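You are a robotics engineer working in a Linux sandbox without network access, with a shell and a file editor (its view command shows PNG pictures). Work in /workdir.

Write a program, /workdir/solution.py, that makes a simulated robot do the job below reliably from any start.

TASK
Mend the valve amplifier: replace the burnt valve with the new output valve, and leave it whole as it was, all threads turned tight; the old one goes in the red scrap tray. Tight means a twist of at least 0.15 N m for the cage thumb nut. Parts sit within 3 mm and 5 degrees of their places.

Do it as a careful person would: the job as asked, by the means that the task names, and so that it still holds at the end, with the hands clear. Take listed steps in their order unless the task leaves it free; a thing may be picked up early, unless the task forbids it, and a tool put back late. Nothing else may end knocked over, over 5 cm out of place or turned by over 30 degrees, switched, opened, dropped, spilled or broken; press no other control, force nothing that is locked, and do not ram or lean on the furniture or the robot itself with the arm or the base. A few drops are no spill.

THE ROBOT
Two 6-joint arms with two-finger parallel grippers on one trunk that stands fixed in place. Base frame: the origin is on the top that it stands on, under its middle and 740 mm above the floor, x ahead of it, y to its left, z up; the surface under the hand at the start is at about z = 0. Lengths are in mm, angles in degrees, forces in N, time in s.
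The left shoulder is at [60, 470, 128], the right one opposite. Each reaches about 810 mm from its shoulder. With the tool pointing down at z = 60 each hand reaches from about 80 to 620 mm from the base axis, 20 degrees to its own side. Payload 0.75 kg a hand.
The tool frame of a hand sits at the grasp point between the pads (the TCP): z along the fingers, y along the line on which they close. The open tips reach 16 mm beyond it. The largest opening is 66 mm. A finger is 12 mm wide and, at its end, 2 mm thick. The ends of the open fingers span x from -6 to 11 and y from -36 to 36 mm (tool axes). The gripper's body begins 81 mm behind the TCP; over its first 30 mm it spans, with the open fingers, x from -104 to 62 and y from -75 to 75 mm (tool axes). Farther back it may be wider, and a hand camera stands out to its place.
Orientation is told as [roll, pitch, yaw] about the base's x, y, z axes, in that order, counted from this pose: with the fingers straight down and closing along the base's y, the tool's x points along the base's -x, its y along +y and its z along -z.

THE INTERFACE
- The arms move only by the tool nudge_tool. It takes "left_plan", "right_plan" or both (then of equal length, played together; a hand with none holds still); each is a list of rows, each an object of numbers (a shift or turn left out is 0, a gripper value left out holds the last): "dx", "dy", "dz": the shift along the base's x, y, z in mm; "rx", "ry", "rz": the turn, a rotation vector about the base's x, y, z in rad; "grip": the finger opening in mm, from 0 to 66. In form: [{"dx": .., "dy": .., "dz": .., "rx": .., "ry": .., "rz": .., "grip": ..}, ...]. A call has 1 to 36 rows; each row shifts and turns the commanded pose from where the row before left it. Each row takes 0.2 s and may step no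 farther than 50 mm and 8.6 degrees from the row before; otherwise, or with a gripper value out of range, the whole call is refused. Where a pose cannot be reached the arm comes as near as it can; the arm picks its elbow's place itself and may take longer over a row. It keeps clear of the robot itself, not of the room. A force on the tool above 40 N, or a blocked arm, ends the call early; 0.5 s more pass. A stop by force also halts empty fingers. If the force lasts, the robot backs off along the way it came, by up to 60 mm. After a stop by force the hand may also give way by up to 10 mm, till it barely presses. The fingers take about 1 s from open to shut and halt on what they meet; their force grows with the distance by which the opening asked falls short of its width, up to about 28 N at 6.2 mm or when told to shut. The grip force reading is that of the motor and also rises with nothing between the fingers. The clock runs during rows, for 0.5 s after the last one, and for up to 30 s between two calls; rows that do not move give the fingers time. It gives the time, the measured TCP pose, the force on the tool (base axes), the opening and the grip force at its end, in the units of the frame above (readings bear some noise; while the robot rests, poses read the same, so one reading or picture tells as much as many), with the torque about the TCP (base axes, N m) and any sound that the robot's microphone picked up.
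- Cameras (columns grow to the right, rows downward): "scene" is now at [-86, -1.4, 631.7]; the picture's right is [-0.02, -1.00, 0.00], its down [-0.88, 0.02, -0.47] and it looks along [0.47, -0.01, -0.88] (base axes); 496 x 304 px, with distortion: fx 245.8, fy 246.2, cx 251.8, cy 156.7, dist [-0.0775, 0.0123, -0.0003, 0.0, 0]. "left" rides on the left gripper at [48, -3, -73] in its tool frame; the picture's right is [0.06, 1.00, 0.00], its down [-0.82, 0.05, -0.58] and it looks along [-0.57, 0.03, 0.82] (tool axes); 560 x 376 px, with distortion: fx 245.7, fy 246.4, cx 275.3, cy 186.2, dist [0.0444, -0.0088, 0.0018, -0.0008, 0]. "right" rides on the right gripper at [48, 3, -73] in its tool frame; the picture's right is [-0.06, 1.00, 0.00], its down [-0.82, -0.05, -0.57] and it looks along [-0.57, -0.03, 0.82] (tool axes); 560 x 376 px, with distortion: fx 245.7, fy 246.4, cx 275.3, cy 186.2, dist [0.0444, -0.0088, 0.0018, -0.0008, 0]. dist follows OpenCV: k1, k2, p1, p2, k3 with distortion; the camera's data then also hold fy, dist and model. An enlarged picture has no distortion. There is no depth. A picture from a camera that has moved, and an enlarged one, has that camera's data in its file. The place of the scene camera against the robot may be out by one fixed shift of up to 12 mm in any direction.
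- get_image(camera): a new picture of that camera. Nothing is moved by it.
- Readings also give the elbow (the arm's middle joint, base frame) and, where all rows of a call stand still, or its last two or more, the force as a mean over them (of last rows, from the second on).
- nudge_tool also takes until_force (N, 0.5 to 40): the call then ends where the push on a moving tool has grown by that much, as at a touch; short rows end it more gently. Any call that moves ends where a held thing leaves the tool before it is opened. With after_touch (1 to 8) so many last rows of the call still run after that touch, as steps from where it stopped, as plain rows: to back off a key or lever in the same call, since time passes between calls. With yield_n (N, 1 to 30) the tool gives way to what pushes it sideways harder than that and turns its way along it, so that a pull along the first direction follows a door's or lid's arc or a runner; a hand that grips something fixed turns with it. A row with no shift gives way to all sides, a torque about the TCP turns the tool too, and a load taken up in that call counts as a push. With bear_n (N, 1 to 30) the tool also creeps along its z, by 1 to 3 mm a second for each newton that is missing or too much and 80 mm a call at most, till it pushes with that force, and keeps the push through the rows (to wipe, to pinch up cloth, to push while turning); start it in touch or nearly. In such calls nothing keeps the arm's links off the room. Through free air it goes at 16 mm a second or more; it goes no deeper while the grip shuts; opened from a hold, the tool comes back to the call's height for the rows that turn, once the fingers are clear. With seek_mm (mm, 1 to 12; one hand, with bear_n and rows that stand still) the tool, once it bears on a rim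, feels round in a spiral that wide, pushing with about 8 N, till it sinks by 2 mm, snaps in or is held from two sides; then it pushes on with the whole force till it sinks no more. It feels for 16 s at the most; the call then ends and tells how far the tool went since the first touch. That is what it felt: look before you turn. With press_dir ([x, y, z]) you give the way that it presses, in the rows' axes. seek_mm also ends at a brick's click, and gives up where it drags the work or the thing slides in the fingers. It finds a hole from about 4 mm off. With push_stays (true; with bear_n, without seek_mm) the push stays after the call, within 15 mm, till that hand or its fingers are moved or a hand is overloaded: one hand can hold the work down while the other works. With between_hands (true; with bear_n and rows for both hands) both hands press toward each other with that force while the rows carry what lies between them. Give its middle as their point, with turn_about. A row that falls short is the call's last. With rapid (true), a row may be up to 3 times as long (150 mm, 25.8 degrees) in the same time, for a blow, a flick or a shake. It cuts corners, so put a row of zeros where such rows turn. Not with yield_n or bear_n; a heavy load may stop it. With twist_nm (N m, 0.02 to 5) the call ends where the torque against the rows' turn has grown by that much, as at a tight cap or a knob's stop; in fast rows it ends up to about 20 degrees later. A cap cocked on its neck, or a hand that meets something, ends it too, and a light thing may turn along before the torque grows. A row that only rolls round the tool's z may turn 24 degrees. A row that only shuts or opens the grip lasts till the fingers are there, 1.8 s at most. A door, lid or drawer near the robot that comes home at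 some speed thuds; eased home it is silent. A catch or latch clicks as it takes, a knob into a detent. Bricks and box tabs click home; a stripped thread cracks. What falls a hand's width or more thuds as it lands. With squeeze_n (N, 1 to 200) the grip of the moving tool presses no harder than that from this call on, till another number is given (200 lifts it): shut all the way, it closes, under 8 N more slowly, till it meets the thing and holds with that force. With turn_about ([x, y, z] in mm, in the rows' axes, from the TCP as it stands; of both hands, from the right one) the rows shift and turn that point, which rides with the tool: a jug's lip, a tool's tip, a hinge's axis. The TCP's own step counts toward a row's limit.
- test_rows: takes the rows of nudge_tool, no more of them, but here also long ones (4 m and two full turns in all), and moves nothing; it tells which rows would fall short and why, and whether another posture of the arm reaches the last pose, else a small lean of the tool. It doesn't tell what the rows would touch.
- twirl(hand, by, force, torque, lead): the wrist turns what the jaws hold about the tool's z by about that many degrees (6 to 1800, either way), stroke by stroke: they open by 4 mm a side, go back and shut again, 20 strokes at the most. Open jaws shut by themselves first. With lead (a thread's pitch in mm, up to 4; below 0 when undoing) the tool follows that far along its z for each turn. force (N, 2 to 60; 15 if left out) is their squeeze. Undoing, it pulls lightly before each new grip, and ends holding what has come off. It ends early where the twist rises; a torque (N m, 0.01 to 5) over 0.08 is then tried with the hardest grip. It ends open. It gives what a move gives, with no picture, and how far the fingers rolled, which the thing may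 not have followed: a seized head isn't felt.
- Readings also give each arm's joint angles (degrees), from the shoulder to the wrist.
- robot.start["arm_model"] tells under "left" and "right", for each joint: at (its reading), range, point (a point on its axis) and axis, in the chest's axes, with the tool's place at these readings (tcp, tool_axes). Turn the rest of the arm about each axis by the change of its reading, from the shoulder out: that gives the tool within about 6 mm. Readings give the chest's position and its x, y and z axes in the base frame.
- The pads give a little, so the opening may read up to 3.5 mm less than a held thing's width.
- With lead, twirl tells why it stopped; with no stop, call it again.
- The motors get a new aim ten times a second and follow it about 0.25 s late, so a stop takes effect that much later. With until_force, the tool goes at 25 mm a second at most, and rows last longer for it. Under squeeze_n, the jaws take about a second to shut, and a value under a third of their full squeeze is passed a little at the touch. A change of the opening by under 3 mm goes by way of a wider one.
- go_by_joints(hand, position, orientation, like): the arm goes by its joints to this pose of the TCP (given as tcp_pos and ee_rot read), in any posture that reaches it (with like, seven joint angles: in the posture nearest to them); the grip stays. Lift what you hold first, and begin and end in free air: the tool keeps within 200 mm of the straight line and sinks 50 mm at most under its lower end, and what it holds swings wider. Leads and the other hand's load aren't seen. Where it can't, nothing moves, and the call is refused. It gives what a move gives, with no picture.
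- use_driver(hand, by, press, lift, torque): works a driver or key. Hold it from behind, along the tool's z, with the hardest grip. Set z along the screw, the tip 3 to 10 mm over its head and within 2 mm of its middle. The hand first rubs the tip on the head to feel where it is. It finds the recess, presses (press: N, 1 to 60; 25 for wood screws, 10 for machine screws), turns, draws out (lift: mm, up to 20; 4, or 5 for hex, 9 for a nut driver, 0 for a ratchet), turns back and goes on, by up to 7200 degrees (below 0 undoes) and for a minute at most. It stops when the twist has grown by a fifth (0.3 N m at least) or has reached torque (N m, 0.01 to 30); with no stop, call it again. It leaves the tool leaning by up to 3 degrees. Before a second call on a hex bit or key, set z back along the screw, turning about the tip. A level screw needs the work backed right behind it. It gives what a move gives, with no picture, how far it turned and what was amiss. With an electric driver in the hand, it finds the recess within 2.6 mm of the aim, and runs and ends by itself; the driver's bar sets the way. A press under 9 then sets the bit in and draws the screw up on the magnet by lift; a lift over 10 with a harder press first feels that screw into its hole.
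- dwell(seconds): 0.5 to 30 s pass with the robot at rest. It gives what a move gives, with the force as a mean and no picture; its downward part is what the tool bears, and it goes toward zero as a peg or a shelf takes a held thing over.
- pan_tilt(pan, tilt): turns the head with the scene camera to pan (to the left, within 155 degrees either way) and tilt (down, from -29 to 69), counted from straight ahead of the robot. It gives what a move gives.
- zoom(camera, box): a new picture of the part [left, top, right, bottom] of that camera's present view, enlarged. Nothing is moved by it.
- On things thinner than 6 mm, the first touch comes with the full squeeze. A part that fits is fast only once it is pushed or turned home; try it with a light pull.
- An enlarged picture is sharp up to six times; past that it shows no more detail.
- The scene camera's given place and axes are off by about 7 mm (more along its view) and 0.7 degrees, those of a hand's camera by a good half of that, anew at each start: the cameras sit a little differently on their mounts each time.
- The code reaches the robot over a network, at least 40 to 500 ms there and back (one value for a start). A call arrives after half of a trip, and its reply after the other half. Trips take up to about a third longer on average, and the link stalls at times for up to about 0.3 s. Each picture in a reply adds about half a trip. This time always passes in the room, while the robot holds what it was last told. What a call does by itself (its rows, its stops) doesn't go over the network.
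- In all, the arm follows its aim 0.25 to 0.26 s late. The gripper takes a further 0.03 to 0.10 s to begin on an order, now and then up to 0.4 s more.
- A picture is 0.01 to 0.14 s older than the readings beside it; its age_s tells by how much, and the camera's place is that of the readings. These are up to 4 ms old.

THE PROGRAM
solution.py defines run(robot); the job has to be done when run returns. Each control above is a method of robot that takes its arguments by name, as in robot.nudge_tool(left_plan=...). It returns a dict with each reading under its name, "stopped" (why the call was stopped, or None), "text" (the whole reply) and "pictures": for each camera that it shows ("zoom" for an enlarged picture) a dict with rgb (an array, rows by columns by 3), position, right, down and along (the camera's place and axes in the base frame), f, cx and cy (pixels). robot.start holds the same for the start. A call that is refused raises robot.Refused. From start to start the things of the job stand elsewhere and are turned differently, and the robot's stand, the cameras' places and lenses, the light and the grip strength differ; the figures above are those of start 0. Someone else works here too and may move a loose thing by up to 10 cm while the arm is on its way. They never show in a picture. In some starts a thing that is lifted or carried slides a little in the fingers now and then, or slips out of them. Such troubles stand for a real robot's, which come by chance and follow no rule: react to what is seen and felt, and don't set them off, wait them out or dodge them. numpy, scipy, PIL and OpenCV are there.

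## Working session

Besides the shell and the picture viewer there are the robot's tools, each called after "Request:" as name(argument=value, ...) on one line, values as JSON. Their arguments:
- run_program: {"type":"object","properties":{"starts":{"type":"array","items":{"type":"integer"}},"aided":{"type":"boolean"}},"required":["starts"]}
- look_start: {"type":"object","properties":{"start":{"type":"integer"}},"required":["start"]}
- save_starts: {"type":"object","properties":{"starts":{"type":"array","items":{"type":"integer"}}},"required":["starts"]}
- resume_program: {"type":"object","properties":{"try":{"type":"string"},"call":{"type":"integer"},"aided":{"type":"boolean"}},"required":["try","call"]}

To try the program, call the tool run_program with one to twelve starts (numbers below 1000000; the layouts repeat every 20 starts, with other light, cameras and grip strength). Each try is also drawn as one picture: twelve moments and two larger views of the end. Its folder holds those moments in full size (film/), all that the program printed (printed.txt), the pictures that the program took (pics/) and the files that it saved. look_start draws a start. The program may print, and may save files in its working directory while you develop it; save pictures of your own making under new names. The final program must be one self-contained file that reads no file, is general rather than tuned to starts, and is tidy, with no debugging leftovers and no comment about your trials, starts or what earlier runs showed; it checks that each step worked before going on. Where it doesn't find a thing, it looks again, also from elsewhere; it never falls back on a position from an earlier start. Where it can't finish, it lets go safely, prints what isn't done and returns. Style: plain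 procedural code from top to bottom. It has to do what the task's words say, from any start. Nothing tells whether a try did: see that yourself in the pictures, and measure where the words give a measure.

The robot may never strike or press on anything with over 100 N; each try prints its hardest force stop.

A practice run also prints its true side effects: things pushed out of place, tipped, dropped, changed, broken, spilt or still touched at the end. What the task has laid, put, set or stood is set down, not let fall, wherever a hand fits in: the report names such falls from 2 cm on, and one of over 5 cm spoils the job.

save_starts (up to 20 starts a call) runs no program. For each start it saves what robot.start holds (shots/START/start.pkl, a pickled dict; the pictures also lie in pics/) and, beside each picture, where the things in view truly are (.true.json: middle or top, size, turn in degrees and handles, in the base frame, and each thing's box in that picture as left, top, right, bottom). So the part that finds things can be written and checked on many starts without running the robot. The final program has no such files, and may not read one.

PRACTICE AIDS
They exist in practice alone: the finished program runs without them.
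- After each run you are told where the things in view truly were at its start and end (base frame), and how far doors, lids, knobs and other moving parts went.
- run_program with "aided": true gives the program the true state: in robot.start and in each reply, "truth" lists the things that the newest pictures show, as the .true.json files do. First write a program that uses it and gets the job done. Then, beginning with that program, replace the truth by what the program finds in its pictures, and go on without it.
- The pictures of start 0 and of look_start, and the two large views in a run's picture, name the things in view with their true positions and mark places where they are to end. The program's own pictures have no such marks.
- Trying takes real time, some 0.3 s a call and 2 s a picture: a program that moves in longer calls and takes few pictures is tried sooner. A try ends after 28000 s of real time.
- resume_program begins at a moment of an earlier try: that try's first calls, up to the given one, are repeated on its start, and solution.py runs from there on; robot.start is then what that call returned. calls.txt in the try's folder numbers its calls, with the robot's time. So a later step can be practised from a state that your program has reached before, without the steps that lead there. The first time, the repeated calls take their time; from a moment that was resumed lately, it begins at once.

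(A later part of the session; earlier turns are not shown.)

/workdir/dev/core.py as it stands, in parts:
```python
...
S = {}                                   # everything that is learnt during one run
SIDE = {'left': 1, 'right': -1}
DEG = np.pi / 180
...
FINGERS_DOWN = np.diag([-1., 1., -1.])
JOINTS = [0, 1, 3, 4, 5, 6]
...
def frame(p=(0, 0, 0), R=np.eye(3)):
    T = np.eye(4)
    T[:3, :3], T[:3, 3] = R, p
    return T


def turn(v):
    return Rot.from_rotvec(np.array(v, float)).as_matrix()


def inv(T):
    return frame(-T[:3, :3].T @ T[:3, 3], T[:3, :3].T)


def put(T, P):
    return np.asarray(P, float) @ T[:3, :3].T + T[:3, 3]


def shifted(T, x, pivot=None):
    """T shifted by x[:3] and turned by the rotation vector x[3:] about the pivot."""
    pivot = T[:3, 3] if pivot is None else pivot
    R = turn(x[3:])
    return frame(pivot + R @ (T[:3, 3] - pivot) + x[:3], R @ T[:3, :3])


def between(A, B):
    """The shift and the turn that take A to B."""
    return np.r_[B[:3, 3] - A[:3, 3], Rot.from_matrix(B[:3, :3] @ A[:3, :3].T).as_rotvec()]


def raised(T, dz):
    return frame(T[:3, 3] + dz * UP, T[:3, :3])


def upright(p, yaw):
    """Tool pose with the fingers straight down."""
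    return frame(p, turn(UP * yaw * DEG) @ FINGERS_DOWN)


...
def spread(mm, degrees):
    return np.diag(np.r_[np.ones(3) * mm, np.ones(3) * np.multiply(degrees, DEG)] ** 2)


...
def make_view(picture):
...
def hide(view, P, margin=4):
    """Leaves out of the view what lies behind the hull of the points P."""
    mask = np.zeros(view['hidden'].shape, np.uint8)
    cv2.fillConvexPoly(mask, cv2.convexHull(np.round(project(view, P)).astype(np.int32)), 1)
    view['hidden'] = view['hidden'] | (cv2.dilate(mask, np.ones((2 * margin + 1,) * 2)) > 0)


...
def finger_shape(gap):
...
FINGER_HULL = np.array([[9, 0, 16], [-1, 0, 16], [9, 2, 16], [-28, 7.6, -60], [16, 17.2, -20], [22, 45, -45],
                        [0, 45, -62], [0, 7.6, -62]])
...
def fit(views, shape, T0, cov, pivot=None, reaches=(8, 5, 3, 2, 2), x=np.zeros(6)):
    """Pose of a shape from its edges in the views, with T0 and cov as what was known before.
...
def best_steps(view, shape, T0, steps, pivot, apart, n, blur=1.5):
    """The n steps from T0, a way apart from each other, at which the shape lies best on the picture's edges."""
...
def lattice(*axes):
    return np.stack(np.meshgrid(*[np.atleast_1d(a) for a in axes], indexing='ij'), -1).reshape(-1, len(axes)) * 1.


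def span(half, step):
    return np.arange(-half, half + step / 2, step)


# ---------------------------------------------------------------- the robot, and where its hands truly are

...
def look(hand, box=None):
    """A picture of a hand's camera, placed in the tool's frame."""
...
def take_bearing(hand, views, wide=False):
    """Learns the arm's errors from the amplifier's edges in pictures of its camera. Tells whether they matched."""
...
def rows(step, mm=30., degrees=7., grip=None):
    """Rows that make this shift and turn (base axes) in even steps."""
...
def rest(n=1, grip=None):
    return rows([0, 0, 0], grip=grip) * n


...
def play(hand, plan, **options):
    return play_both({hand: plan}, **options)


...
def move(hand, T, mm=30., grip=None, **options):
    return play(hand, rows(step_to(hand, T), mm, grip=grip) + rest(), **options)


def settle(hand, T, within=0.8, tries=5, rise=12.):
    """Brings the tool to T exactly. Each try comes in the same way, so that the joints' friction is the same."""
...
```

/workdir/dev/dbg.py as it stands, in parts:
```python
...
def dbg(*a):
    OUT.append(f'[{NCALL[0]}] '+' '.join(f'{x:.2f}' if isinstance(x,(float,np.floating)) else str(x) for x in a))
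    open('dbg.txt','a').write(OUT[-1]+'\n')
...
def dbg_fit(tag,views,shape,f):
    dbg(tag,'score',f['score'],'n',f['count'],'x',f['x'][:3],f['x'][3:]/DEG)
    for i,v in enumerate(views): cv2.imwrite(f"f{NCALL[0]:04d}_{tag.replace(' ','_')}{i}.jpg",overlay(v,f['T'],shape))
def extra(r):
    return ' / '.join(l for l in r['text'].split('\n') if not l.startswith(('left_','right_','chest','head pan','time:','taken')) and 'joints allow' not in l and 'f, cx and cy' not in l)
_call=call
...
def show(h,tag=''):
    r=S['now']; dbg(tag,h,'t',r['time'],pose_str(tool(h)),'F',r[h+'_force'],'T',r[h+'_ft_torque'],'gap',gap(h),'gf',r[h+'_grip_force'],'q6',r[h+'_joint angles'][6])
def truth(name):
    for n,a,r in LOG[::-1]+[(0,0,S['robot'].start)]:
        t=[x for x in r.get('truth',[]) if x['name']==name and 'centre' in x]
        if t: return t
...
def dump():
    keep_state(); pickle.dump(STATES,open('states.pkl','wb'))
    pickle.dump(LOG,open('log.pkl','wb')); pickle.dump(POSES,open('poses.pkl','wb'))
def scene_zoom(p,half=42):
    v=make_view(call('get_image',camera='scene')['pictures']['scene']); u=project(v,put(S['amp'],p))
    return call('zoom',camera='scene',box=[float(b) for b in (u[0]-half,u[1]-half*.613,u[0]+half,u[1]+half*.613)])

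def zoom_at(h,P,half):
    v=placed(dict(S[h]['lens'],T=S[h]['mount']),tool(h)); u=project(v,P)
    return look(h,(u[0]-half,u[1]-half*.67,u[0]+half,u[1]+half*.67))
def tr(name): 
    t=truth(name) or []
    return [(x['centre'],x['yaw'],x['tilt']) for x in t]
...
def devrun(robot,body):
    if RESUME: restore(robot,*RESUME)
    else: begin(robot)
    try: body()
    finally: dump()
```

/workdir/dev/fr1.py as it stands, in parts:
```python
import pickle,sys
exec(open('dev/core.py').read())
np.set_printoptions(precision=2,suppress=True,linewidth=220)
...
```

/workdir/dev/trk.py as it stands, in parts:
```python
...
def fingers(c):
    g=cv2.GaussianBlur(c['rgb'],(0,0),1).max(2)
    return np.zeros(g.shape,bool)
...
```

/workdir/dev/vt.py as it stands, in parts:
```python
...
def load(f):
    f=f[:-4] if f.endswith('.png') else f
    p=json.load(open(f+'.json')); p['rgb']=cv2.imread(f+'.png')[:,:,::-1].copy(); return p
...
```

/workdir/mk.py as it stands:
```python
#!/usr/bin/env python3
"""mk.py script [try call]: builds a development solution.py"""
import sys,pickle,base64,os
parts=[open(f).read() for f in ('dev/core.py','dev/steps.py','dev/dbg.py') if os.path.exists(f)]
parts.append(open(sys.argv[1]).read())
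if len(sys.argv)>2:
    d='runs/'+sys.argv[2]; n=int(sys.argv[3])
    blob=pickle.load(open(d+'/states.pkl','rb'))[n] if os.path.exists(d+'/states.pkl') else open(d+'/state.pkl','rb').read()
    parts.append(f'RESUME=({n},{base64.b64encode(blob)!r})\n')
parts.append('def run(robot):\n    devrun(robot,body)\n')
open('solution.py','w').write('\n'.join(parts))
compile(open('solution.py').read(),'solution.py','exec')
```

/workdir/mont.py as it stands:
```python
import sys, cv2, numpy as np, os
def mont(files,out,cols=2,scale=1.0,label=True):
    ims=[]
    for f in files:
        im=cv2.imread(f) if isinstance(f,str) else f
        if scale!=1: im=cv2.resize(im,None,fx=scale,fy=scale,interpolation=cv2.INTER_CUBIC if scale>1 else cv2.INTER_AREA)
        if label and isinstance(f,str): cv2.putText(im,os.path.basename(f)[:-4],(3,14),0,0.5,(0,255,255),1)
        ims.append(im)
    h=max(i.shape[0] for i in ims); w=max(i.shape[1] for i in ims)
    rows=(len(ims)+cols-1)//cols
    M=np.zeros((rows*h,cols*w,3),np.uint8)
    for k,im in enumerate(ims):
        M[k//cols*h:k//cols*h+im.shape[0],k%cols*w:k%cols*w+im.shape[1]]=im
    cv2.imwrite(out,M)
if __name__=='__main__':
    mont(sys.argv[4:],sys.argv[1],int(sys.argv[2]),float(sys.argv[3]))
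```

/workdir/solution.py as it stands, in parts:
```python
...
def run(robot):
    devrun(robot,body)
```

Request:
resume_program(try="013_start0", call=34, aided=true)

```text
start 0: the program ran to its end; ended at 144 s after 46 calls; force stops 0; side effects: va nut is still touched; picture: runs/015_start0/film.png
truly, at the start (base frame, mm): valve cage middle [252.0, 50.0, 104.0], turned -90.0 degrees; output valve middle [252.0, 104.0, 100.0], turned -90.0 degrees; output valve middle [135.0, -181.0, 43.0], turned 143.0 degrees; rectifier valve middle [252.0, -4.0, 100.0], turned -90.0 degrees; cage thumb nut middle [252.0, 172.0, 68.0], turned -90.0 degrees; cage thumb nut middle [252.0, -72.0, 68.0], turned -90.0 degrees; burnt valve middle [252.0, 50.0, 100.0], turned -90.0 degrees; red scrap tray top [345.0, -225.0, 4.0], turned -90.0 degrees; amplifier chassis middle [293.0, 50.0, 62.0], turned -90.0 degrees; scrap tray middle [345.0, -225.0, 17.0], turned -90.0 degrees; valve holder middle [235.0, -270.0, 10.0], turned 0.0 degrees; leaflet middle [595.0, 81.0, 133.0], turned -95.0 degrees
truly, at the end (base frame, mm): valve cage middle [252.0, 50.0, 104.0], turned -90.0 degrees; output valve middle [252.0, 104.0, 100.0], turned -90.0 degrees; output valve middle [135.0, -181.0, 43.0], turned 143.0 degrees; rectifier valve middle [252.0, -4.0, 100.0], turned -90.0 degrees; cage thumb nut middle [252.0, 172.0, 67.0], turned -122.0 degrees; cage thumb nut middle [252.0, -72.0, 68.0], turned -90.0 degrees; burnt valve middle [252.0, 50.0, 100.0], turned -90.0 degrees; red scrap tray top [345.0, -225.0, 4.0], turned -90.0 degrees; amplifier chassis middle [293.0, 50.0, 62.0], turned -90.0 degrees; scrap tray middle [345.0, -225.0, 17.0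], turned -90.0 degrees; valve holder middle [235.0, -270.0, 10.0], turned 0.0 degrees; leaflet middle [595.0, 81.0, 133.0], turned -95.0 degrees
```

```bash
cd /workdir; cat runs/015_start0/dbg.txt | cut -c1-140
```

```text
[35] open left t 53.70 Tz -0.01 q6 -17.50 gap 29.70 [ -0.36 123.07  82.72] [-90.0, -90.0]
[36] free 0.05 left t 57.40 Tz 0.08 q6 -32.30 gap 29.70 [ -0.01 123.67  82.38] [-90.0, -90.0]
[38] free 0.1 left t 62.60 Tz 0.04 q6 -33.50 gap 29.70 [ -0.82 123.25  81.99] [-90.0, -90.0]
[43] --- grip 122 82 left t 70.10 Tz 0.03 q6 -23.20 gap 22.40 [ -0.09 121.51  81.78] [-92.0, -90.0]
[44] cw left t 71.60 Tz 0.27 q6 -29.70 gap 22.40 [ -0.08 121.58  81.81] [-98.0, -90.0]
[45] cw left t 73.10 Tz 0.36 q6 -36.80 gap 22.40 [ -0.1  121.79  81.8 ] [-104.0, -90.0]
[46] cw left t 74.80 Tz 0.37 q6 -43.60 gap 22.40 [ -0.03 122.08  81.69] [-109.0, -90.0]
[50] --- grip 119 82 left t 82.20 Tz -0.12 q6 -23.20 gap 22.70 [  0.33 120.04  81.97] [-109.0, -90.0]
[51] cw left t 83.70 Tz 0.43 q6 -29.20 gap 22.70 [  0.18 119.7   81.99] [-113.0, -90.0]
[52] cw left t 85.30 Tz 0.35 q6 -36.00 gap 22.70 [ -0.13 119.48  81.9 ] [-115.0, -90.0]
[53] cw left t 86.80 Tz 0.30 q6 -43.30 gap 22.60 [ -0.8  118.26  82.03] [-115.0, -90.0]
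[57] --- grip 119 77 left t 94.00 Tz 0.02 q6 -23.20 gap 22.50 [  0.58 117.88  78.24] [-115.0, -90.0]
[58] cw left t 95.50 Tz 0.45 q6 -28.90 gap 22.50 [  0.26 117.94  78.18] [-116.0, -90.0]
[59] cw left t 97.00 Tz 0.47 q6 -36.10 gap 22.40 [ -0.09 118.42  78.08] [-118.0, -90.0]
[60] cw left t 98.60 Tz 0.35 q6 -43.20 gap 22.60 [ -0.38 118.93  77.98] [-118.0, -90.0]
[64] --- grip 122 77 left t 105.90 Tz -0.11 q6 -23.70 gap 22.30 [ -0.08 121.84  74.93] [-118.0, -90.0]
[65] cw left t 107.40 Tz 0.42 q6 -29.20 gap 22.60 [  0.15 122.12  74.95] [-118.0, -90.0]
[66] cw left t 108.90 Tz 0.46 q6 -36.40 gap 22.40 [ -0.12 122.91  74.93] [-119.0, -90.0]
[67] cw left t 110.40 Tz 0.34 q6 -43.40 gap 22.40 [  0.1  122.76  74.86] [-119.0, -90.0]
[71] --- grip 119 86 left t 117.70 Tz 0.10 q6 -23.20 gap 22.60 [  0.39 119.52  85.19] [-119.0, -90.0]
[72] cw left t 119.20 Tz 0.23 q6 -29.20 gap 22.50 [  0.08 119.46  85.28] [-119.0, -90.0]
[73] cw left t 120.80 Tz 0.35 q6 -36.00 gap 22.50 [ -0.14 119.55  85.48] [-120.0, -90.0]
[74] cw left t 122.20 Tz 0.30 q6 -43.40 gap 22.50 [ -0.25 119.29  85.63] [-120.0, -90.0]
[75] regrip left t 124.90 Tz 0.01 q6 -21.40 gap 22.50 [  1.03 116.03  85.4 ] [-120.0, -90.0]
[76]    >> nudge_tool stopped in row 6 (left hand): the torque grew by the amount asked; the commanded pose is now the measured one | STOPPE
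[76] twist 0.15 left t 128.20 Tz 0.01 q6 -30.20 gap 22.60 [  0.25 115.02  85.14] [-120.0, -90.0]
[77] regrip left t 130.70 Tz -0.07 q6 -21.40 gap 22.70 [  0.96 117.67  82.23] [-120.0, -90.0]
[78]    >> nudge_tool stopped in row 9 (left hand): the torque grew by the amount asked; the commanded pose is now the measured one | STOPPE
[78] twist 0.25 left t 134.90 Tz -0.10 q6 -34.70 gap 22.50 [  0.14 118.    81.88] [-121.0, -90.0]
[79] regrip left t 137.40 Tz -0.07 q6 -21.00 gap 22.70 [  0.63 118.7   81.38] [-121.0, -90.0]
[80] twist 0.4 left t 143.70 Tz 0.35 q6 -48.30 gap 22.40 [ -0.97 117.66  81.1 ] [-122.0, -90.0]
```

```bash
cd /workdir; cat > dev/e11.py <<'E'
def go(h,T,grip=None,bear=True):
    move(h,T,grip=grip)
    if bear: take_bearing(h,[look(h)])
    show(h)
def sv(h,tag): show(h,tag); dbg('      ',tr('burnt valve'))
def body():
    h='left'
    go(h,upright([0,120,230],-90),44); G=upright([0,0,165],-90); go(h,raised(G,25)); settle(h,G); take_bearing(h,[look(h)]); show(h); zoom_at(h,[0,0,110],110)
    play(h,rows([0,0,-42],8)+rest(1)); take_bearing(h,[look(h)]); show(h)
    play(h,rest(1,0)); sv(h,'shut'); zoom_at(h,[0,0,105],130)
    for dz in (8,4,4,4,4,4,15):
        play(h,rows([0,0,dz],4)); sv(h,'lift')
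    S['valves_in']={-54,54}
    take_bearing(h,[look(h)]); zoom_at(h,[0,0,90],90); scene_zoom([0,0,80])
    for off,yaw in (((0,0),0),((2,0),0),((0,0),12)):
        G=upright([off[0],off[1],150],-90+yaw); settle(h,G,tries=2); sv(h,f'--- over {off} {yaw}')
        play(h,rows([0,0,-10],5)); sv(h,'down')
        for i in range(8):
            play(h,rows([0,0,-4],4)); sv(h,'down')
            if S['now'][h+'_force'][2]>28: break
        scene_zoom([0,0,80])
        move(h,upright([0,0,165],-90),6); sv(h,'up')
    go(h,upright([-10,100,240],-90)); scene_zoom([0,0,70])
    go('right',upright([0,-60,190],90)); zoom_at('right',[0,0,65],46)
E
./mk.py dev/e11.py 013_start0 145
```

```text
(no output)
```

Request:
resume_program(try="013_start0", call=145, aided=true)

```text
start 0: the program ran to its end; ended at 416 s after 75 calls; force stops 1, the hardest at 47 N; side effects: va burnt is still touched; picture: runs/016_start0/film.png
truly, at the start (base frame, mm): valve cage middle [252.0, 50.0, 104.0], turned -90.0 degrees; output valve middle [252.0, 104.0, 100.0], turned -90.0 degrees; output valve middle [135.0, -181.0, 43.0], turned 143.0 degrees; rectifier valve middle [252.0, -4.0, 100.0], turned -90.0 degrees; cage thumb nut middle [252.0, 172.0, 68.0], turned -90.0 degrees; cage thumb nut middle [252.0, -72.0, 68.0], turned -90.0 degrees; burnt valve middle [252.0, 50.0, 100.0], turned -90.0 degrees; red scrap tray top [345.0, -225.0, 4.0], turned -90.0 degrees; amplifier chassis middle [293.0, 50.0, 62.0], turned -90.0 degrees; scrap tray middle [345.0, -225.0, 17.0], turned -90.0 degrees; valve holder middle [235.0, -270.0, 10.0], turned 0.0 degrees; leaflet middle [595.0, 81.0, 133.0], turned -95.0 degrees
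truly, at the end (base frame, mm): valve cage middle [340.0, 382.0, 48.0], turned -89.0 degrees; output valve middle [252.0, 104.0, 101.0], turned -90.0 degrees; output valve middle [135.0, -181.0, 43.0], turned 143.0 degrees; rectifier valve middle [252.0, -4.0, 100.0], turned -90.0 degrees; cage thumb nut middle [243.0, 256.0, 10.0], turned -82.0 degrees; cage thumb nut middle [278.0, -243.0, 10.0], turned -115.0 degrees; burnt valve middle [240.0, 137.0, 209.0], turned -100.0 degrees; red scrap tray top [345.0, -225.0, 4.0], turned -90.0 degrees; amplifier chassis middle [293.0, 50.0, 62.0], turned -90.0 degrees; scrap tray middle [345.0, -225.0, 17.0], turned -90.0 degrees; valve holder middle [234.0, -270.0, 10.0], turned 0.0 degrees; leaflet middle [595.0, 81.0, 133.0], turned -95.0 degrees
```

```bash
cd /workdir; cat runs/016_start0/dbg.txt | cut -c1-150 | sed -e ':a;N;$!ba;s/ gf[^\n]*\n\[[0-9]*\]        / /g'; ls runs/016_start0/pics/*zoom.png | xargs -n1 basename | tr '\n' ' '
```

```text
[146]    >> nudge_tool stops so far: 1, the hardest at 47 N | STOPPED None
[147] bearing left score 0.81 n 287 x [-0.27 -0.4  -0.21] [0.03 0.02 0.06]
[147]  left t 317.80 [  2.03 121.97 232.39] tilt [ 0.26 -0.83] yaw -89.9 F [-2.7, 6.2, -3.9] T [-0.1, 0.01, -0.1] gap 43.70 gf 0.00 q6 -34.80
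[148]    >> nudge_tool stops so far: 1, the hardest at 47 N | STOPPED None
[149] bearing left score 0.82 n 167 x [-0.04  0.5   0.05] [ 0.06 -0.04  0.04]
[149]  left t 320.50 [  0.89  -0.74 187.47] tilt [ 0.6  -0.45] yaw -90.1 F [-3.3, 10.5, -3.2] T [-0.06, -0.08, -0.08] gap 43.70 gf 0.00 q6 -26.90
[150]    >> nudge_tool stops so far: 1, the hardest at 47 N | STOPPED None
[151]    >> nudge_tool stops so far: 1, the hardest at 47 N | STOPPED None
[152]    >> nudge_tool stops so far: 1, the hardest at 47 N | STOPPED None
[153]    >> nudge_tool stops so far: 1, the hardest at 47 N | STOPPED None
[154]    >> nudge_tool stops so far: 1, the hardest at 47 N | STOPPED None
[155] bearing left score 0.80 n 158 x [ 0.08 -0.21  0.09] [0.04 0.01 0.01]
[155]  left t 333.80 [ -0.77   0.11 165.87] tilt [-0.3   0.02] yaw -90.2 F [2.9, -9.1, 2.5] T [0.13, 0.0, 0.06] gap 43.70 gf 0.00 q6 -27.20
[157]    >> nudge_tool stops so far: 1, the hardest at 47 N | STOPPED None
[158] bearing left score 0.76 n 120 x [-0.08  0.1   0.2 ] [-0.01  0.04  0.03]
[158]  left t 337.30 [ -0.98   0.55 131.55] tilt [-1.27 -0.46] yaw -90.1 F [1.0, -2.5, 3.3] T [0.1, -0.01, -0.08] gap 43.70 gf 0.00 q6 -27.20
[159]    >> nudge_tool stops so far: 1, the hardest at 47 N | STOPPED None
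[159] shut left t 339.60 [ -0.04   0.94 131.17] tilt [-1.15 -0.62] yaw -89.9 F [0.5, 0.6, 4.8] T [0.02, 0.16, -0.12] gap 27.60 [([252.0, 50.0, 100.0], -90.0, 0)]
[161]    >> nudge_tool stops so far: 1, the hardest at 47 N | STOPPED None
[161] lift left t 341.50 [ -0.03   0.9  131.1 ] tilt [-0.85 -0.53] yaw -89.9 F [-1.8, 5.0, -7.7] T [-0.4, -0.25, -0.07] gap 27.60 [([252.0, 50.0, 100.0], -90.0, 0)]
[162]    >> nudge_tool stops so far: 1, the hardest at 47 N | STOPPED None
[162] lift left t 342.60 [  0.01   0.82 131.19] tilt [-0.64 -0.34] yaw -89.9 F [-0.8, 2.8, -11.1] T [-0.36, -0.31, -0.03] gap 27.60 [([252.0, 50.0, 100.0], -90.0, 0)]
[163]    >> nudge_tool heard: pop / stops so far: 1, the hardest at 47 N | STOPPED None
[163] lift left t 343.70 [ -0.14   1.35 135.68] tilt [-0.23 -0.25] yaw -89.8 F [-0.4, 0.0, -5.5] T [-0.34, -0.13, -0.03] gap 27.60 [([251.0, 50.0, 105.0], -90.0, 0)]
[164]    >> nudge_tool stops so far: 1, the hardest at 47 N | STOPPED None
[164] lift left t 344.80 [ -0.18   1.55 137.98] tilt [-0.13 -0.15] yaw -89.9 F [-0.3, -0.6, -4.9] T [-0.37, -0.14, -0.02] gap 27.60 [([251.0, 50.0, 107.0], -90.0, 0)]
[165]    >> nudge_tool stops so far: 1, the hardest at 47 N | STOPPED None
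[165] lift left t 345.90 [ -0.18   1.48 141.28] tilt [-0.03 -0.15] yaw -89.9 F [0.1, -1.2, -5.7] T [-0.35, -0.15, 0.05] gap 27.60 [([251.0, 50.0, 110.0], -90.0, 0)]
[166]    >> nudge_tool stops so far: 1, the hardest at 47 N | STOPPED None
[166] lift left t 347.10 [ -1.15   2.97 145.19] tilt [0.48 0.24] yaw -89.9 F [-1.1, 0.4, -4.4] T [-0.04, -0.04, 0.04] gap 27.60 [([250.0, 52.0, 114.0], -90.0, 0)]
[167]    >> nudge_tool stops so far: 1, the hardest at 47 N | STOPPED None
[167] lift left t 348.80 [ -1.38   2.98 158.4 ] tilt [0.78 0.44] yaw -90.0 F [-0.5, -0.4, -5.2] T [-0.08, -0.07, 0.04] gap 27.60 [([250.0, 52.0, 128.0], -90.0, 1)]
[168] bearing left score 0.78 n 124 x [-0.06 -0.11  0.12] [0.02 0.02 0.01]
[172]    >> nudge_tool stops so far: 1, the hardest at 47 N | STOPPED None
[173]    >> nudge_tool stops so far: 1, the hardest at 47 N | STOPPED None
[173] --- over (0, 0) 0 left t 356.30 [ -0.15   0.4  150.74] tilt [-0.35 -0.04] yaw -90.2 F [2.7, -7.3, 2.2] T [0.11, 0.01, 0.02] gap 27.60 [([251.0, 49.0, 119.0], -90.0, 1)]
[174]    >> nudge_tool stops so far: 1, the hardest at 47 N | STOPPED None
[174] down left t 357.60 [ -0.03   1.01 143.46] tilt [-0.45 -0.05] yaw -90.1 F [1.6, -4.7, 1.1] T [0.15, 0.07, 0.05] gap 27.60 [([252.0, 50.0, 112.0], -90.0, 1)]
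[175]    >> nudge_tool stops so far: 1, the hardest at 47 N | STOPPED None
[175] down left t 358.70 [ -0.34   1.26 139.96] tilt [-0.55 -0.14] yaw -90.0 F [1.4, -5.0, 2.9] T [0.13, 0.01, -0.01] gap 27.60 [([252.0, 50.0, 108.0], -90.0, 1)]
[176]    >> nudge_tool stops so far: 1, the hardest at 47 N | STOPPED None
[176] down left t 359.80 [ -0.33   1.33 136.16] tilt [-0.66 -0.15] yaw -90.1 F [2.5, -3.9, 2.6] T [0.1, -0.02, -0.08] gap 27.60 [([251.0, 50.0, 105.0], -90.0, 1)]
[177]    >> nudge_tool stops so far: 1, the hardest at 47 N | STOPPED None
[177] down left t 360.90 [ -0.28   1.34 134.56] tilt [-0.75 -0.25] yaw -90.1 F [0.8, -0.4, 2.4] T [0.21, 0.1, 0.04] gap 27.60 [([252.0, 50.0, 103.0], -90.0, 1)]
[178]    >> nudge_tool heard: snap / stops so far: 1, the hardest at 47 N | STOPPED None
[178] down left t 362.00 [ -0.15   1.03 131.46] tilt [-0.95 -0.25] yaw -90.0 F [2.4, -4.2, 7.9] T [0.24, 0.14, -0.05] gap 27.60 [([252.0, 50.0, 100.0], -90.0, 0)]
[179]    >> nudge_tool stops so far: 1, the hardest at 47 N | STOPPED None
[179] down left t 363.00 [ -0.17   0.83 131.47] tilt [-1.05 -0.34] yaw -90.0 F [0.4, -3.2, 12.9] T [0.35, 0.2, -0.02] gap 27.60 [([252.0, 50.0, 100.0], -90.0, 0)]
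[180]    >> nudge_tool stops so far: 1, the hardest at 47 N | STOPPED None
[180] down left t 364.10 [ -0.21   0.84 131.49] tilt [-1.46 -0.43] yaw -90.0 F [0.8, -0.9, 14.9] T [0.31, 0.39, -0.06] gap 27.60 [([252.0, 50.0, 100.0], -90.0, 0)]
[181]    >> nudge_tool stops so far: 1, the hardest at 47 N | STOPPED None
[181] down left t 365.30 [ -0.17   0.85 131.39] tilt [-1.76 -0.62] yaw -89.9 F [-1.2, 1.0, 18.3] T [0.35, 0.38, -0.06] gap 27.60 [([252.0, 50.0, 100.0], -90.0, 0)]
[182]    >> nudge_tool stops so far: 1, the hardest at 47 N | STOPPED None
[182] down left t 366.40 [ -0.16   0.85 131.4 ] tilt [-2.07 -0.71] yaw -90.0 F [-2.2, 2.5, 22.1] T [0.34, 0.42, -0.06] gap 27.30 [([252.0, 50.0, 100.0], -90.0, 0)]
[185]    >> nudge_tool heard: pop / stops so far: 1, the hardest at 47 N | STOPPED None
[185] up left t 369.90 [ -0.11   0.63 142.26] tilt [1.5 0.6] yaw -89.7 F [-1.9, 4.4, -3.8] T [-0.31, -0.05, -0.01] gap 27.50 [([252.0, 50.0, 111.0], -90.0, 0)]
[186]    >> nudge_tool stops so far: 1, the hardest at 47 N | STOPPED None
[187]    >> nudge_tool stops so far: 1, the hardest at 47 N | STOPPED None
[187] --- over (2, 0) 0 left t 375.00 [  1.27  -0.12 151.26] tilt [-0.06  0.05] yaw -90.1 F [3.3, -8.8, 1.9] T [0.09, 0.01, 0.04] gap 27.50 [([253.0, 49.0, 120.0], -91.0, 1)]
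[188]    >> nudge_tool stops so far: 1, the hardest at 47 N | STOPPED None
[188] down left t 376.30 [  1.38   0.14 145.34] tilt [-0.46 -0.15] yaw -90.1 F [3.1, -8.5, 4.8] T [0.16, 0.03, -0.03] gap 27.50 [([253.0, 48.0, 114.0], -91.0, 2)]
[189]    >> nudge_tool stops so far: 1, the hardest at 47 N | STOPPED None
[189] down left t 377.40 [  1.51  -0.05 145.26] tilt [-0.87 -0.33] yaw -90.1 F [2.8, -6.6, 8.2] T [0.23, 0.09, -0.03] gap 27.50 [([254.0, 48.0, 114.0], -91.0, 2)]
[190]    >> nudge_tool stops so far: 1, the hardest at 47 N | STOPPED None
[190] down left t 378.60 [  1.65  -0.14 145.27] tilt [-1.28 -0.51] yaw -90.0 F [1.7, -4.6, 10.0] T [0.25, 0.14, -0.02] gap 27.50 [([254.0, 48.0, 114.0], -91.0, 3)]
[191]    >> nudge_tool stops so far: 1, the hardest at 47 N | STOPPED None
[191] down left t 379.70 [  1.88  -0.62 145.27] tilt [-1.59 -0.6 ] yaw -90.1 F [1.8, -3.5, 12.1] T [0.27, 0.16, -0.03] gap 27.50 [([254.0, 47.0, 114.0], -91.0, 3)]
[192]    >> nudge_tool stops so far: 1, the hardest at 47 N | STOPPED None
[192] down left t 380.80 [  1.7   -0.74 145.3 ] tilt [-2.1  -0.78] yaw -90.1 F [0.5, -2.3, 16.0] T [0.3, 0.18, -0.03] gap 27.50 [([254.0, 47.0, 114.0], -91.0, 3)]
[193]    >> nudge_tool stops so far: 1, the hardest at 47 N | STOPPED None
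[193] down left t 381.90 [  1.75  -2.06 145.15] tilt [-2.6  -0.95] yaw -90.0 F [-0.2, -1.3, 18.6] T [0.31, 0.2, -0.07] gap 27.50 [([254.0, 46.0, 114.0], -91.0, 2)]
[194]    >> nudge_tool stops so far: 1, the hardest at 47 N | STOPPED None
[194] down left t 383.10 [  2.1   -3.55 144.99] tilt [-3.21 -1.12] yaw -90.1 F [0.5, -2.4, 22.5] T [0.24, 0.29, -0.08] gap 27.50 [([254.0, 45.0, 114.0], -90.0, 1)]
[195]    >> nudge_tool stops so far: 1, the hardest at 47 N | STOPPED None
[195] down left t 384.20 [  2.28  -5.49 144.8 ] tilt [-3.92 -1.39] yaw -90.0 F [0.9, -3.7, 24.8] T [0.22, 0.3, -0.04] gap 27.80 [([254.0, 43.0, 114.0], -90.0, 2)]
[196]    >> nudge_tool stops so far: 1, the hardest at 47 N | STOPPED None
[196] down left t 385.30 [  2.37  -7.21 144.46] tilt [-4.63 -1.66] yaw -90.0 F [0.9, -5.4, 26.7] T [0.16, 0.32, -0.04] gap 27.80 [([255.0, 42.0, 114.0], -90.0, 3)]
[199]    >> nudge_tool stops so far: 1, the hardest at 47 N | STOPPED None
[199] up left t 388.40 [  0.31   6.65 135.66] tilt [3.42 1.3 ] yaw -89.7 F [-2.6, 5.7, -2.6] T [-0.42, -0.14, 0.0] gap 27.70 [([252.0, 54.0, 106.0], -89.0, 7)]
[200]    >> nudge_tool stops so far: 1, the hardest at 47 N | STOPPED None
[201]    >> nudge_tool stops so far: 1, the hardest at 47 N | STOPPED None
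[201] --- over (0, 0) 12 left t 393.90 [  1.06   0.98 149.35] tilt [ 0.08 -0.46] yaw -77.7 F [2.8, -5.4, 1.2] T [0.09, -0.03, 0.08] gap 27.50 [([254.0, 46.0, 120.0], -84.0, 10)]
[202]    >> nudge_tool stops so far: 1, the hardest at 47 N | STOPPED None
[202] down left t 395.20 [  1.27   0.84 143.45] tilt [-0.32 -0.54] yaw -77.8 F [3.5, -7.4, 5.3] T [0.19, 0.1, -0.01] gap 27.50 [([254.0, 45.0, 114.0], -84.0, 10)]
[203]    >> nudge_tool stops so far: 1, the hardest at 47 N | STOPPED None
[203] down left t 396.40 [  1.18   1.04 143.35] tilt [-0.59 -0.69] yaw -77.7 F [1.5, -2.8, 6.0] T [0.11, -0.02, 0.02] gap 27.50 [([254.0, 45.0, 114.0], -84.0, 10)]
[204]    >> nudge_tool stops so far: 1, the hardest at 47 N | STOPPED None
[204] down left t 397.50 [  1.56  -0.18 143.32] tilt [-1.11 -0.68] yaw -77.7 F [1.8, -5.0, 9.9] T [0.14, 0.03, 0.02] gap 27.50 [([255.0, 44.0, 114.0], -84.0, 11)]
[205]    >> nudge_tool stops so far: 1, the hardest at 47 N | STOPPED None
[205] down left t 398.70 [  1.48  -0.29 143.14] tilt [-1.58 -0.87] yaw -77.7 F [2.1, -4.4, 12.7] T [0.08, 0.1, 0.04] gap 27.50 [([255.0, 44.0, 114.0], -84.0, 11)]
[206]    >> nudge_tool stops so far: 1, the hardest at 47 N | STOPPED None
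[206] down left t 399.80 [  1.7   -0.79 142.96] tilt [-1.96 -1.03] yaw -77.6 F [0.9, -2.9, 14.8] T [0.06, 0.13, 0.04] gap 27.50 [([255.0, 43.0, 113.0], -84.0, 12)]
[207]    >> nudge_tool stops so far: 1, the hardest at 47 N | STOPPED None
[207] down left t 401.00 [  1.73  -1.82 140.29] tilt [-2.33 -1.2 ] yaw -77.7 F [0.3, -2.6, 17.1] T [0.06, 0.09, 0.0] gap 27.30 [([255.0, 41.0, 111.0], -84.0, 14)]
[208]    >> nudge_tool stops so far: 1, the hardest at 47 N | STOPPED None
[208] down left t 402.10 [  1.57  -1.62 140.2 ] tilt [-2.63 -1.25] yaw -77.6 F [0.6, -2.4, 18.7] T [0.17, 0.22, 0.02] gap 27.40 [([255.0, 41.0, 111.0], -84.0, 14)]
[209]    >> nudge_tool stops so far: 1, the hardest at 47 N | STOPPED None
[209] down left t 403.20 [  1.6   -2.11 140.23] tilt [-3.02 -1.32] yaw -77.6 F [0.2, -1.8, 23.5] T [0.23, 0.25, 0.0] gap 27.40 [([255.0, 41.0, 111.0], -84.0, 14)]
[210]    >> nudge_tool stops so far: 1, the hardest at 47 N | STOPPED None
[210] down left t 404.40 [  1.86  -3.39 140.36] tilt [-3.49 -1.51] yaw -77.6 F [0.0, -1.2, 25.2] T [0.17, 0.3, -0.02] gap 27.40 [([255.0, 39.0, 111.0], -84.0, 13)]
[213]    >> nudge_tool stops so far: 1, the hardest at 47 N | STOPPED None
[213] up left t 407.70 [  0.91   4.71 139.52] tilt [2.5  0.48] yaw -89.3 F [-2.1, 4.9, -0.5] T [-0.31, -0.06, 0.09] gap 27.10 [([253.0, 46.0, 112.0], -98.0, 21)]
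[214]    >> nudge_tool heard: pop / stops so far: 1, the hardest at 47 N | STOPPED None
[215] bearing left score 0.71 n 253 x [-0.16  0.06 -0.3 ] [-0.03 -0.01  0.06]
[215]  left t 409.80 [-11.07  96.06 236.18] tilt [0.93 0.65] yaw -90.8 F [3.2, -7.7, 1.4] T [-0.04, -0.09, 0.09] gap 27.10 gf 27.90 q6 -32.40
[218]    >> nudge_tool stops so far: 1, the hardest at 47 N | STOPPED None
[219] bearing right score 0.74 n 218 x [-0.15  0.09 -0.38] [-0.1  -0.02  0.07]
[219]  right t 414.70 [  0.16 -61.61 186.51] tilt [-0.49 -0.25] yaw 90.1 F [-3.7, -11.5, -4.6] T [0.11, 0.06, 0.14] gap 65.90 gf 0.10 q6 -24.30
180_zoom.png 192_zoom.png 197_zoom.png 206_zoom.png 208_zoom.png 221_zoom.png 235_zoom.png 249_zoom.png 254_zoom.png 257_zoom.png 
```

```bash
cd /workdir; python3 mont.py pics/m.png 3 1 runs/016_start0/pics/{180,192,206,208,254,257}_zoom.png; sed -i "s/and 'joints allow' not in l/and 'joints allow' not in l and 'stops so far' not in l/" dev/dbg.py
```

```text
(no output)
```

View /workdir/pics/m.png

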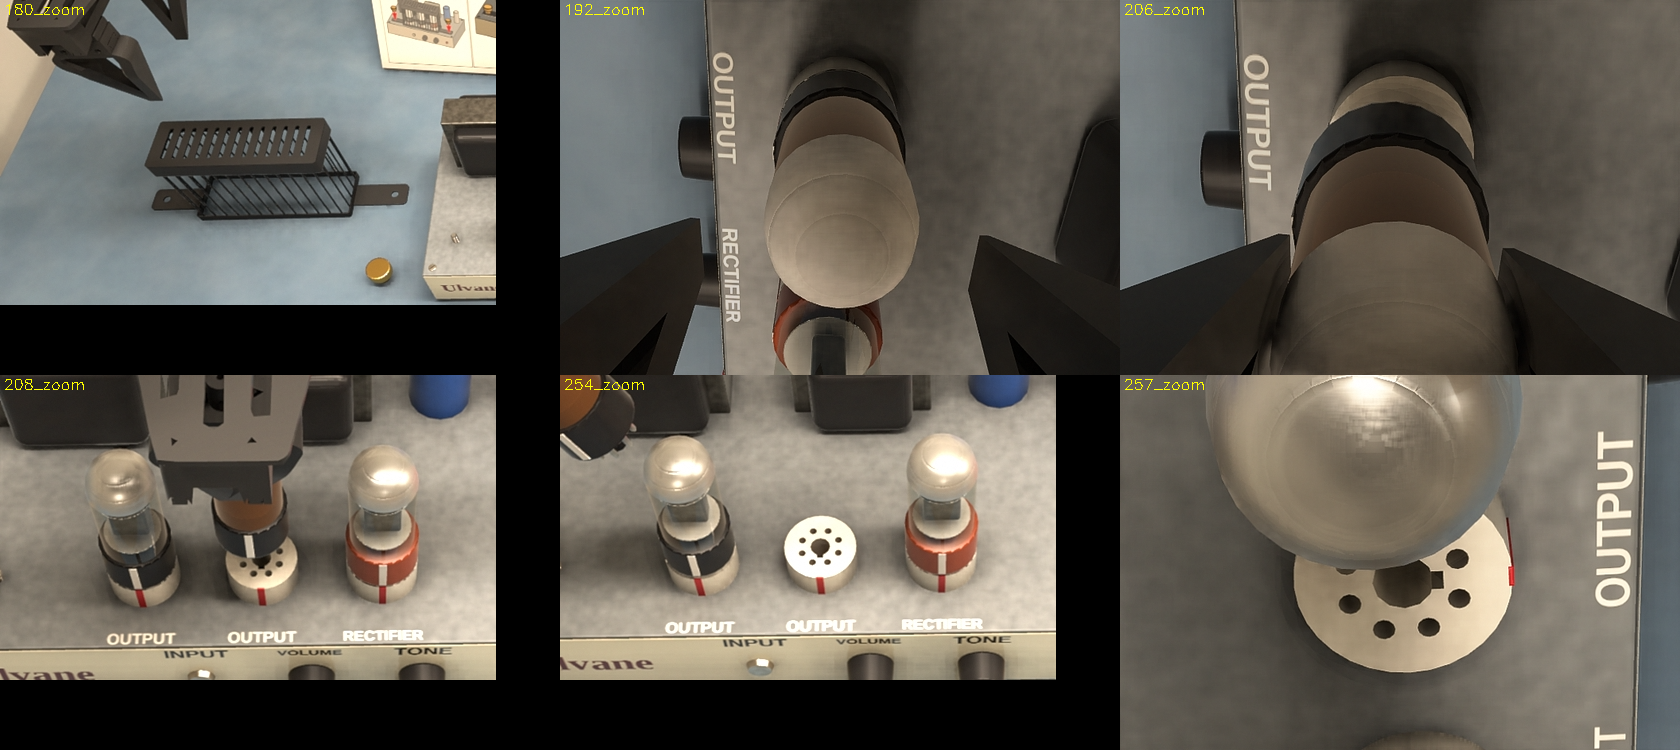

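```bash
cd /workdir; cp dev/core.py dev/core_v1.py; python3 - <<'E'
s=open('dev/core.py').read()
a=s.index("# ---------------------------------------------------------------- the robot, and where its hands truly are")
head=s[:a]
open('dev/p1_base.py','w').write(head)
E
cat > dev/p2_arm.py <<'E'
# ---------------------------------------------------------------- the arms, and where their hands truly are

# The errors of an arm: joint offsets, the shift and turn of its foot and of its tool, and what is left locally.
ERROR_SIZES = np.r_[np.array([1.5, 1.5, 1.5, 3.5, 3, 3]) * DEG, [10] * 3, [1 * DEG] * 3, [1] * 3, [.3 * DEG] * 3,
                    [1] * 3, [.25 * DEG] * 3]
POSE_WEIGHTS = np.array([1, 1, 1, 150, 150, 150])


def chain(hand, q):
    """For rows of joint angles (rad): the axes and points of the six joints, and the tool's pose as it is read."""
    arm, q = S[hand]['model'], np.atleast_2d(q)
    T, axes, points = np.tile(np.eye(4), (len(q), 1, 1)), [], []
    for axis, point, angle in zip(arm['axis'], arm['point'], (q - arm['at']).T):
        axes.append(T[:, :3, :3] @ axis)
        points.append(T[:, :3, :3] @ point + T[:, :3, 3])
        K, joint = np.cross(np.eye(3), axis), np.tile(np.eye(4), (len(q), 1, 1))
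        joint[:, :3, :3] += np.sin(angle)[:, None, None] * K + (1 - np.cos(angle))[:, None, None] * (K @ K)
        joint[:, :3, 3] = point - joint[:, :3, :3] @ point
        T = T @ joint
    return np.stack(axes, 1), np.stack(points, 1), T @ arm['tool']


def reading(hand, q):
    return chain(hand, q)[2][0]


def true_chain(hand, q):
    """The same as chain, with the arm's errors as they are known, in the amplifier's frame."""
    errors = S[hand]['errors']
    axes, points, T = chain(hand, q + errors[:6])
    foot = shifted(np.eye(4), errors[6:12], S[hand]['model']['point'][0])
    T = foot @ T @ frame(errors[12:15], turn(errors[15:18]))
    T[:, :3, 3] += errors[18:21]
    T[:, :3, :3] = turn(errors[21:24]) @ T[:, :3, :3]
    foot = inv(S['amp']) @ foot
    return axes @ foot[:3, :3].T, put(foot, points), inv(S['amp']) @ T


def tool(hand):
    """The best guess at the true pose of the tool, in the amplifier's frame."""
    return true_chain(hand, S[hand]['q'])[2][0]


def solve(hand, T, q, model=true_chain):
    """The joint angles near q at which the tool is at T, or None."""
    for _ in range(40):
        axes, points, now = (part[0] for part in model(hand, q))
        miss = between(now, T) * POSE_WEIGHTS
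        if np.linalg.norm(miss) < 0.02:
            return q
        J = np.vstack([np.cross(axes, now[:3, 3] - points).T, axes.T]) * POSE_WEIGHTS[:, None]
        q = q + np.linalg.solve(J.T @ J + 20 * np.eye(6), J.T @ miss) / max(1, np.linalg.norm(miss) / 80)
    return None


def note_reading(hand, T):
    rough = np.array(S['now'][hand + '_joint angles'])[JOINTS] * DEG
    q = solve(hand, T, rough, chain)
    S[hand]['q'] = rough if q is None or np.abs(q - rough).max() > 0.1 else q


def call(name, **arguments):
    reply = getattr(S['robot'], name)(**arguments)
    if 'left_tcp_pos' in reply:
        before, S['now'] = S.get('now'), reply
        for hand in SIDE:
            if not before or any(before[hand + key] != reply[hand + key] for key in ('_tcp_pos', '_ee_rot')):
                R = Rot.from_euler('xyz', reply[hand + '_ee_rot'], degrees=True).as_matrix() @ FINGERS_DOWN
                note_reading(hand, frame(reply[hand + '_tcp_pos'] + S[hand]['bias'], R))
    return reply


def gap(hand):
    return S['now'][hand + '_finger_gap']


def nominal_mount(hand):
    s = SIDE[hand]
    axes = [[0.0599 * s, 0.9982, 0], [-0.8168, 0.049 * s, -0.575], [-0.574, 0.0344 * s, 0.8182]]
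    return frame((47.7, -2.9 * s, -73.9), Rot.from_matrix(np.array(axes).T).as_matrix())


def look(hand, box=None):
    """A picture of a hand's camera, placed in the tool's frame."""
    H = S[hand]
    reply = call('zoom', camera=hand, box=[float(b) for b in box]) if box else call('get_image', camera=hand)
    view = make_view(reply['pictures']['zoom' if box else hand])
    read = view['T'] @ inv(nominal_mount(hand))
    note_reading(hand, read)
    H['bias'] = H['bias'] + 0.4 * np.clip(read[:3, 3] - S['now'][hand + '_tcp_pos'] - H['bias'], -1, 1)
    view['T'] = H['mount']
    if not box:
        H['lens'] = {key: view[key] for key in ('f', 'c', 'dist')}
    for s in (1, -1):
        hide(view, (FINGER_HULL + [0, gap(hand) / 2, 0]) * [1, s, 1])
    return view


def placed(view, T):
    return dict(view, T=T @ view['T'])


def calibrate_camera(hand):
    """Finds the camera's place on the hand from the outline of the open fingers."""
    view = look(hand)
    view['hidden'][:] = False
    E, mount = finger_shape(gap(hand)), nominal_mount(hand)
    fits = [fit([dict(view, T=mount)], lambda eye: E, np.eye(4), spread(4, .3), mount[:3, 3], (10, 6, 3, 2, 2), x)
            for x in lattice(span(5, 5), span(5, 5), (-3, 3), 0, 0, 0)]
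    best = max(fits, key=lambda f: f['score'])
    S[hand]['mount'] = inv(best['T']) @ mount
    dbg('mount', hand, best['score'], best['x'][:3], best['x'][3:] / DEG)
    return best['score'] > 0.6


def error_effects(hand):
    """How each error of the arm shifts and turns its tool, in the amplifier's frame."""
    axes, points, T = (part[0] for part in true_chain(hand, S[hand]['q']))
    tcp, base = T[:3, 3], np.kron(np.eye(2), S['amp'][:3, :3].T)
    lever = np.block([[np.eye(3), np.cross(np.eye(3), tcp - points[0]).T], [np.zeros((3, 3)), np.eye(3)]])
    return np.hstack([np.vstack([np.cross(axes, tcp - points).T, axes.T]), lever @ base,
                      np.kron(np.eye(2), T[:3, :3]), base])


def take_bearing(hand, views, wide=False):
    """Learns the arm's errors from the amplifier's edges in pictures of its camera. Tells whether they matched."""
    H = S[hand]
    way = between(H['last_bearing'], reading(hand, H['q']))
    keep = np.exp(-0.002 - np.linalg.norm(way[:3]) / 150 - np.linalg.norm(way[3:]) / 2)
    fade = np.r_[np.ones(18), np.full(6, keep)]
    H['errors'], H['last_bearing'] = H['errors'] * fade, reading(hand, H['q'])
    H['cov'] = H['cov'] * np.outer(fade, fade) + np.diag((1 - fade ** 2) * ERROR_SIZES ** 2)
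    J = error_effects(hand)
    T, cov = tool(hand), J @ H['cov'] @ J.T
    views, tcp, eye = [placed(v, T) for v in views], T[:3, 3], put(T, H['mount'][:3, 3])
    if wide:
        turns = span(8, 1) * DEG
        starts = []
        for offset in ((0, 0, 0), (9, 9, 0), (9, -9, 0), (-9, 9, 0), (-9, -9, 0)):
            steps = best_steps(views[0], amp_shape, frame(offset), lattice(0, 0, 0, turns, turns, turns), eye, .045, 2)
            starts += [between(frame(tcp), shifted(frame(tcp + offset), x, eye)) for x in steps]
        best = max((fit(views, amp_shape, np.eye(4), cov, tcp, x=x) for x in starts), key=lambda f: f['score'])
    else:
        best = max((fit(views, amp_shape, np.eye(4), cov, tcp, reaches) for reaches in ((3, 2, 2), (8, 5, 3, 2, 2))),
                   key=lambda f: f['score'])
    good = best['score'] > 0.5 and best['count'] > 40
    if good:
        gain = H['cov'] @ J.T @ np.linalg.inv(cov)
        for _ in range(2):
            H['errors'] = H['errors'] + gain @ between(tool(hand), inv(best['T']) @ T)
        H['cov'] = H['cov'] - gain @ (cov - np.linalg.inv(np.linalg.inv(cov) + best['info'])) @ gain.T
    dbg_fit('bearing ' + hand, views, amp_shape, best)
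    return good


def begin(robot):
    S.clear()
    S.update(robot=robot, amp=np.eye(4), cage_on=True, nuts_on={1, -1}, valves_in={-54, 0, 54})
    chest = np.array(robot.start['chest position'])
    for hand in SIDE:
        told = robot.start['arm_model'][hand]
        axis = np.array(told['axis'])[JOINTS]
        model = dict(axis=axis / np.linalg.norm(axis, axis=1)[:, None], point=np.array(told['point'])[JOINTS] + chest,
                     at=np.array(told['at'])[JOINTS] * DEG, range=np.array(told['range'])[JOINTS] * DEG,
                     tool=frame(told['tcp'] + chest, Rot.from_matrix(np.array(told['tool_axes']).T).as_matrix()))
        S[hand] = dict(model=model, errors=np.zeros(24), cov=np.diag(ERROR_SIZES ** 2), mount=nominal_mount(hand),
                       bias=np.zeros(3), last_bearing=np.eye(4))
    call('dwell', seconds=0.5)


E
cat > dev/p3_move.py <<'E'
def row(step, grip=None):
    values = dict(zip(('dx', 'dy', 'dz', 'rx', 'ry', 'rz'), map(float, step)))
    return values if grip is None else dict(values, grip=float(grip))
E
cat > mk.py <<'E'
#!/usr/bin/env python3
"""mk.py script [try call]: builds a development solution.py"""
import sys,pickle,base64,os,glob
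parts=[open(f).read() for f in sorted(glob.glob('dev/p[0-9]_*.py'))+['dev/dbg.py']]
parts.append(open(sys.argv[1]).read())
if len(sys.argv)>2:
    d='runs/'+sys.argv[2]; n=int(sys.argv[3])
    blob=pickle.load(open(d+'/states.pkl','rb'))[n]
    parts.append(f'RESUME=({n},{base64.b64encode(blob)!r})\n')
parts.append('def run(robot):\n    devrun(robot,body)\n')
open('solution.py','w').write('\n'.join(parts))
compile(open('solution.py').read(),'solution.py','exec')
E
cat > dev/e12.py <<'E'
def body():
    rng=np.random.default_rng(1); REC=[]
    aim={}; Q0={h:S[h]['q'] for h in SIDE}
    for h,s in SIDE.items():
        P=[230,190*s,230]; q=solve(h,upright(P,0),S[h]['q'],chain)
        like=np.insert(q/DEG,2,0).tolist()
        r=call('go_by_joints',hand=h,position=P,orientation=[0,0,0],like=like); aim[h]=q
        REC.append((h,'gbj',q,S[h]['q']))
    def goto(qs,n,tail,tag):
        plans={}
        for h in SIDE:
            path=chain(h,aim[h]+np.linspace(0,1,n+1)[:,None]*(qs[h]-aim[h]))[2]
            plans[h+'_plan']=[row(between(a,b)) for a,b in zip(path,path[1:])]+[row(np.zeros(6))]*tail; aim[h]=qs[h]
        r=call('nudge_tool',**plans)
        for h in SIDE: REC.append((h,tag,aim[h],S[h]['q'],r[h+'_force'],r[h+'_ft_torque'],r['time']))
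    v=make_view(call('get_image',camera='scene')['pictures']['scene'])
    nv=[t for t in truth('output valve') if t['centre'][2]<60][0]
    scene_zoom(nv['centre']); scene_zoom(truth('valve holder')[0]['centre'],50)
    for P,yaw in (([230,190,230],-90),([230,130,215],90),([250,330,120],0)):
        qs={h:solve(h,upright([P[0],P[1]*s+(0 if P[1]>300 else 30),P[2]],yaw*s*(1 if P[1]!=130 else .01)),aim[h],chain) for h,s in SIDE.items()}
        goto(qs,16,1,'far')
        for i in range(30):
            size=[0.3,0.6,1.2,2.0,3.0][i%5]
            goto({h:qs[h]+rng.uniform(-1,1,6)*size*DEG*[.6,1,1,1,1,1] for h in SIDE},[1,2,4][i%3],i%2,f'r{size}')
            if i==15: goto(dict(aim),1,8,'rest')
    pickle.dump((REC,{h:S[h]['model'] for h in SIDE}),open('rec.pkl','wb'))
E
./mk.py dev/e12.py
```

```text
(no output)
```

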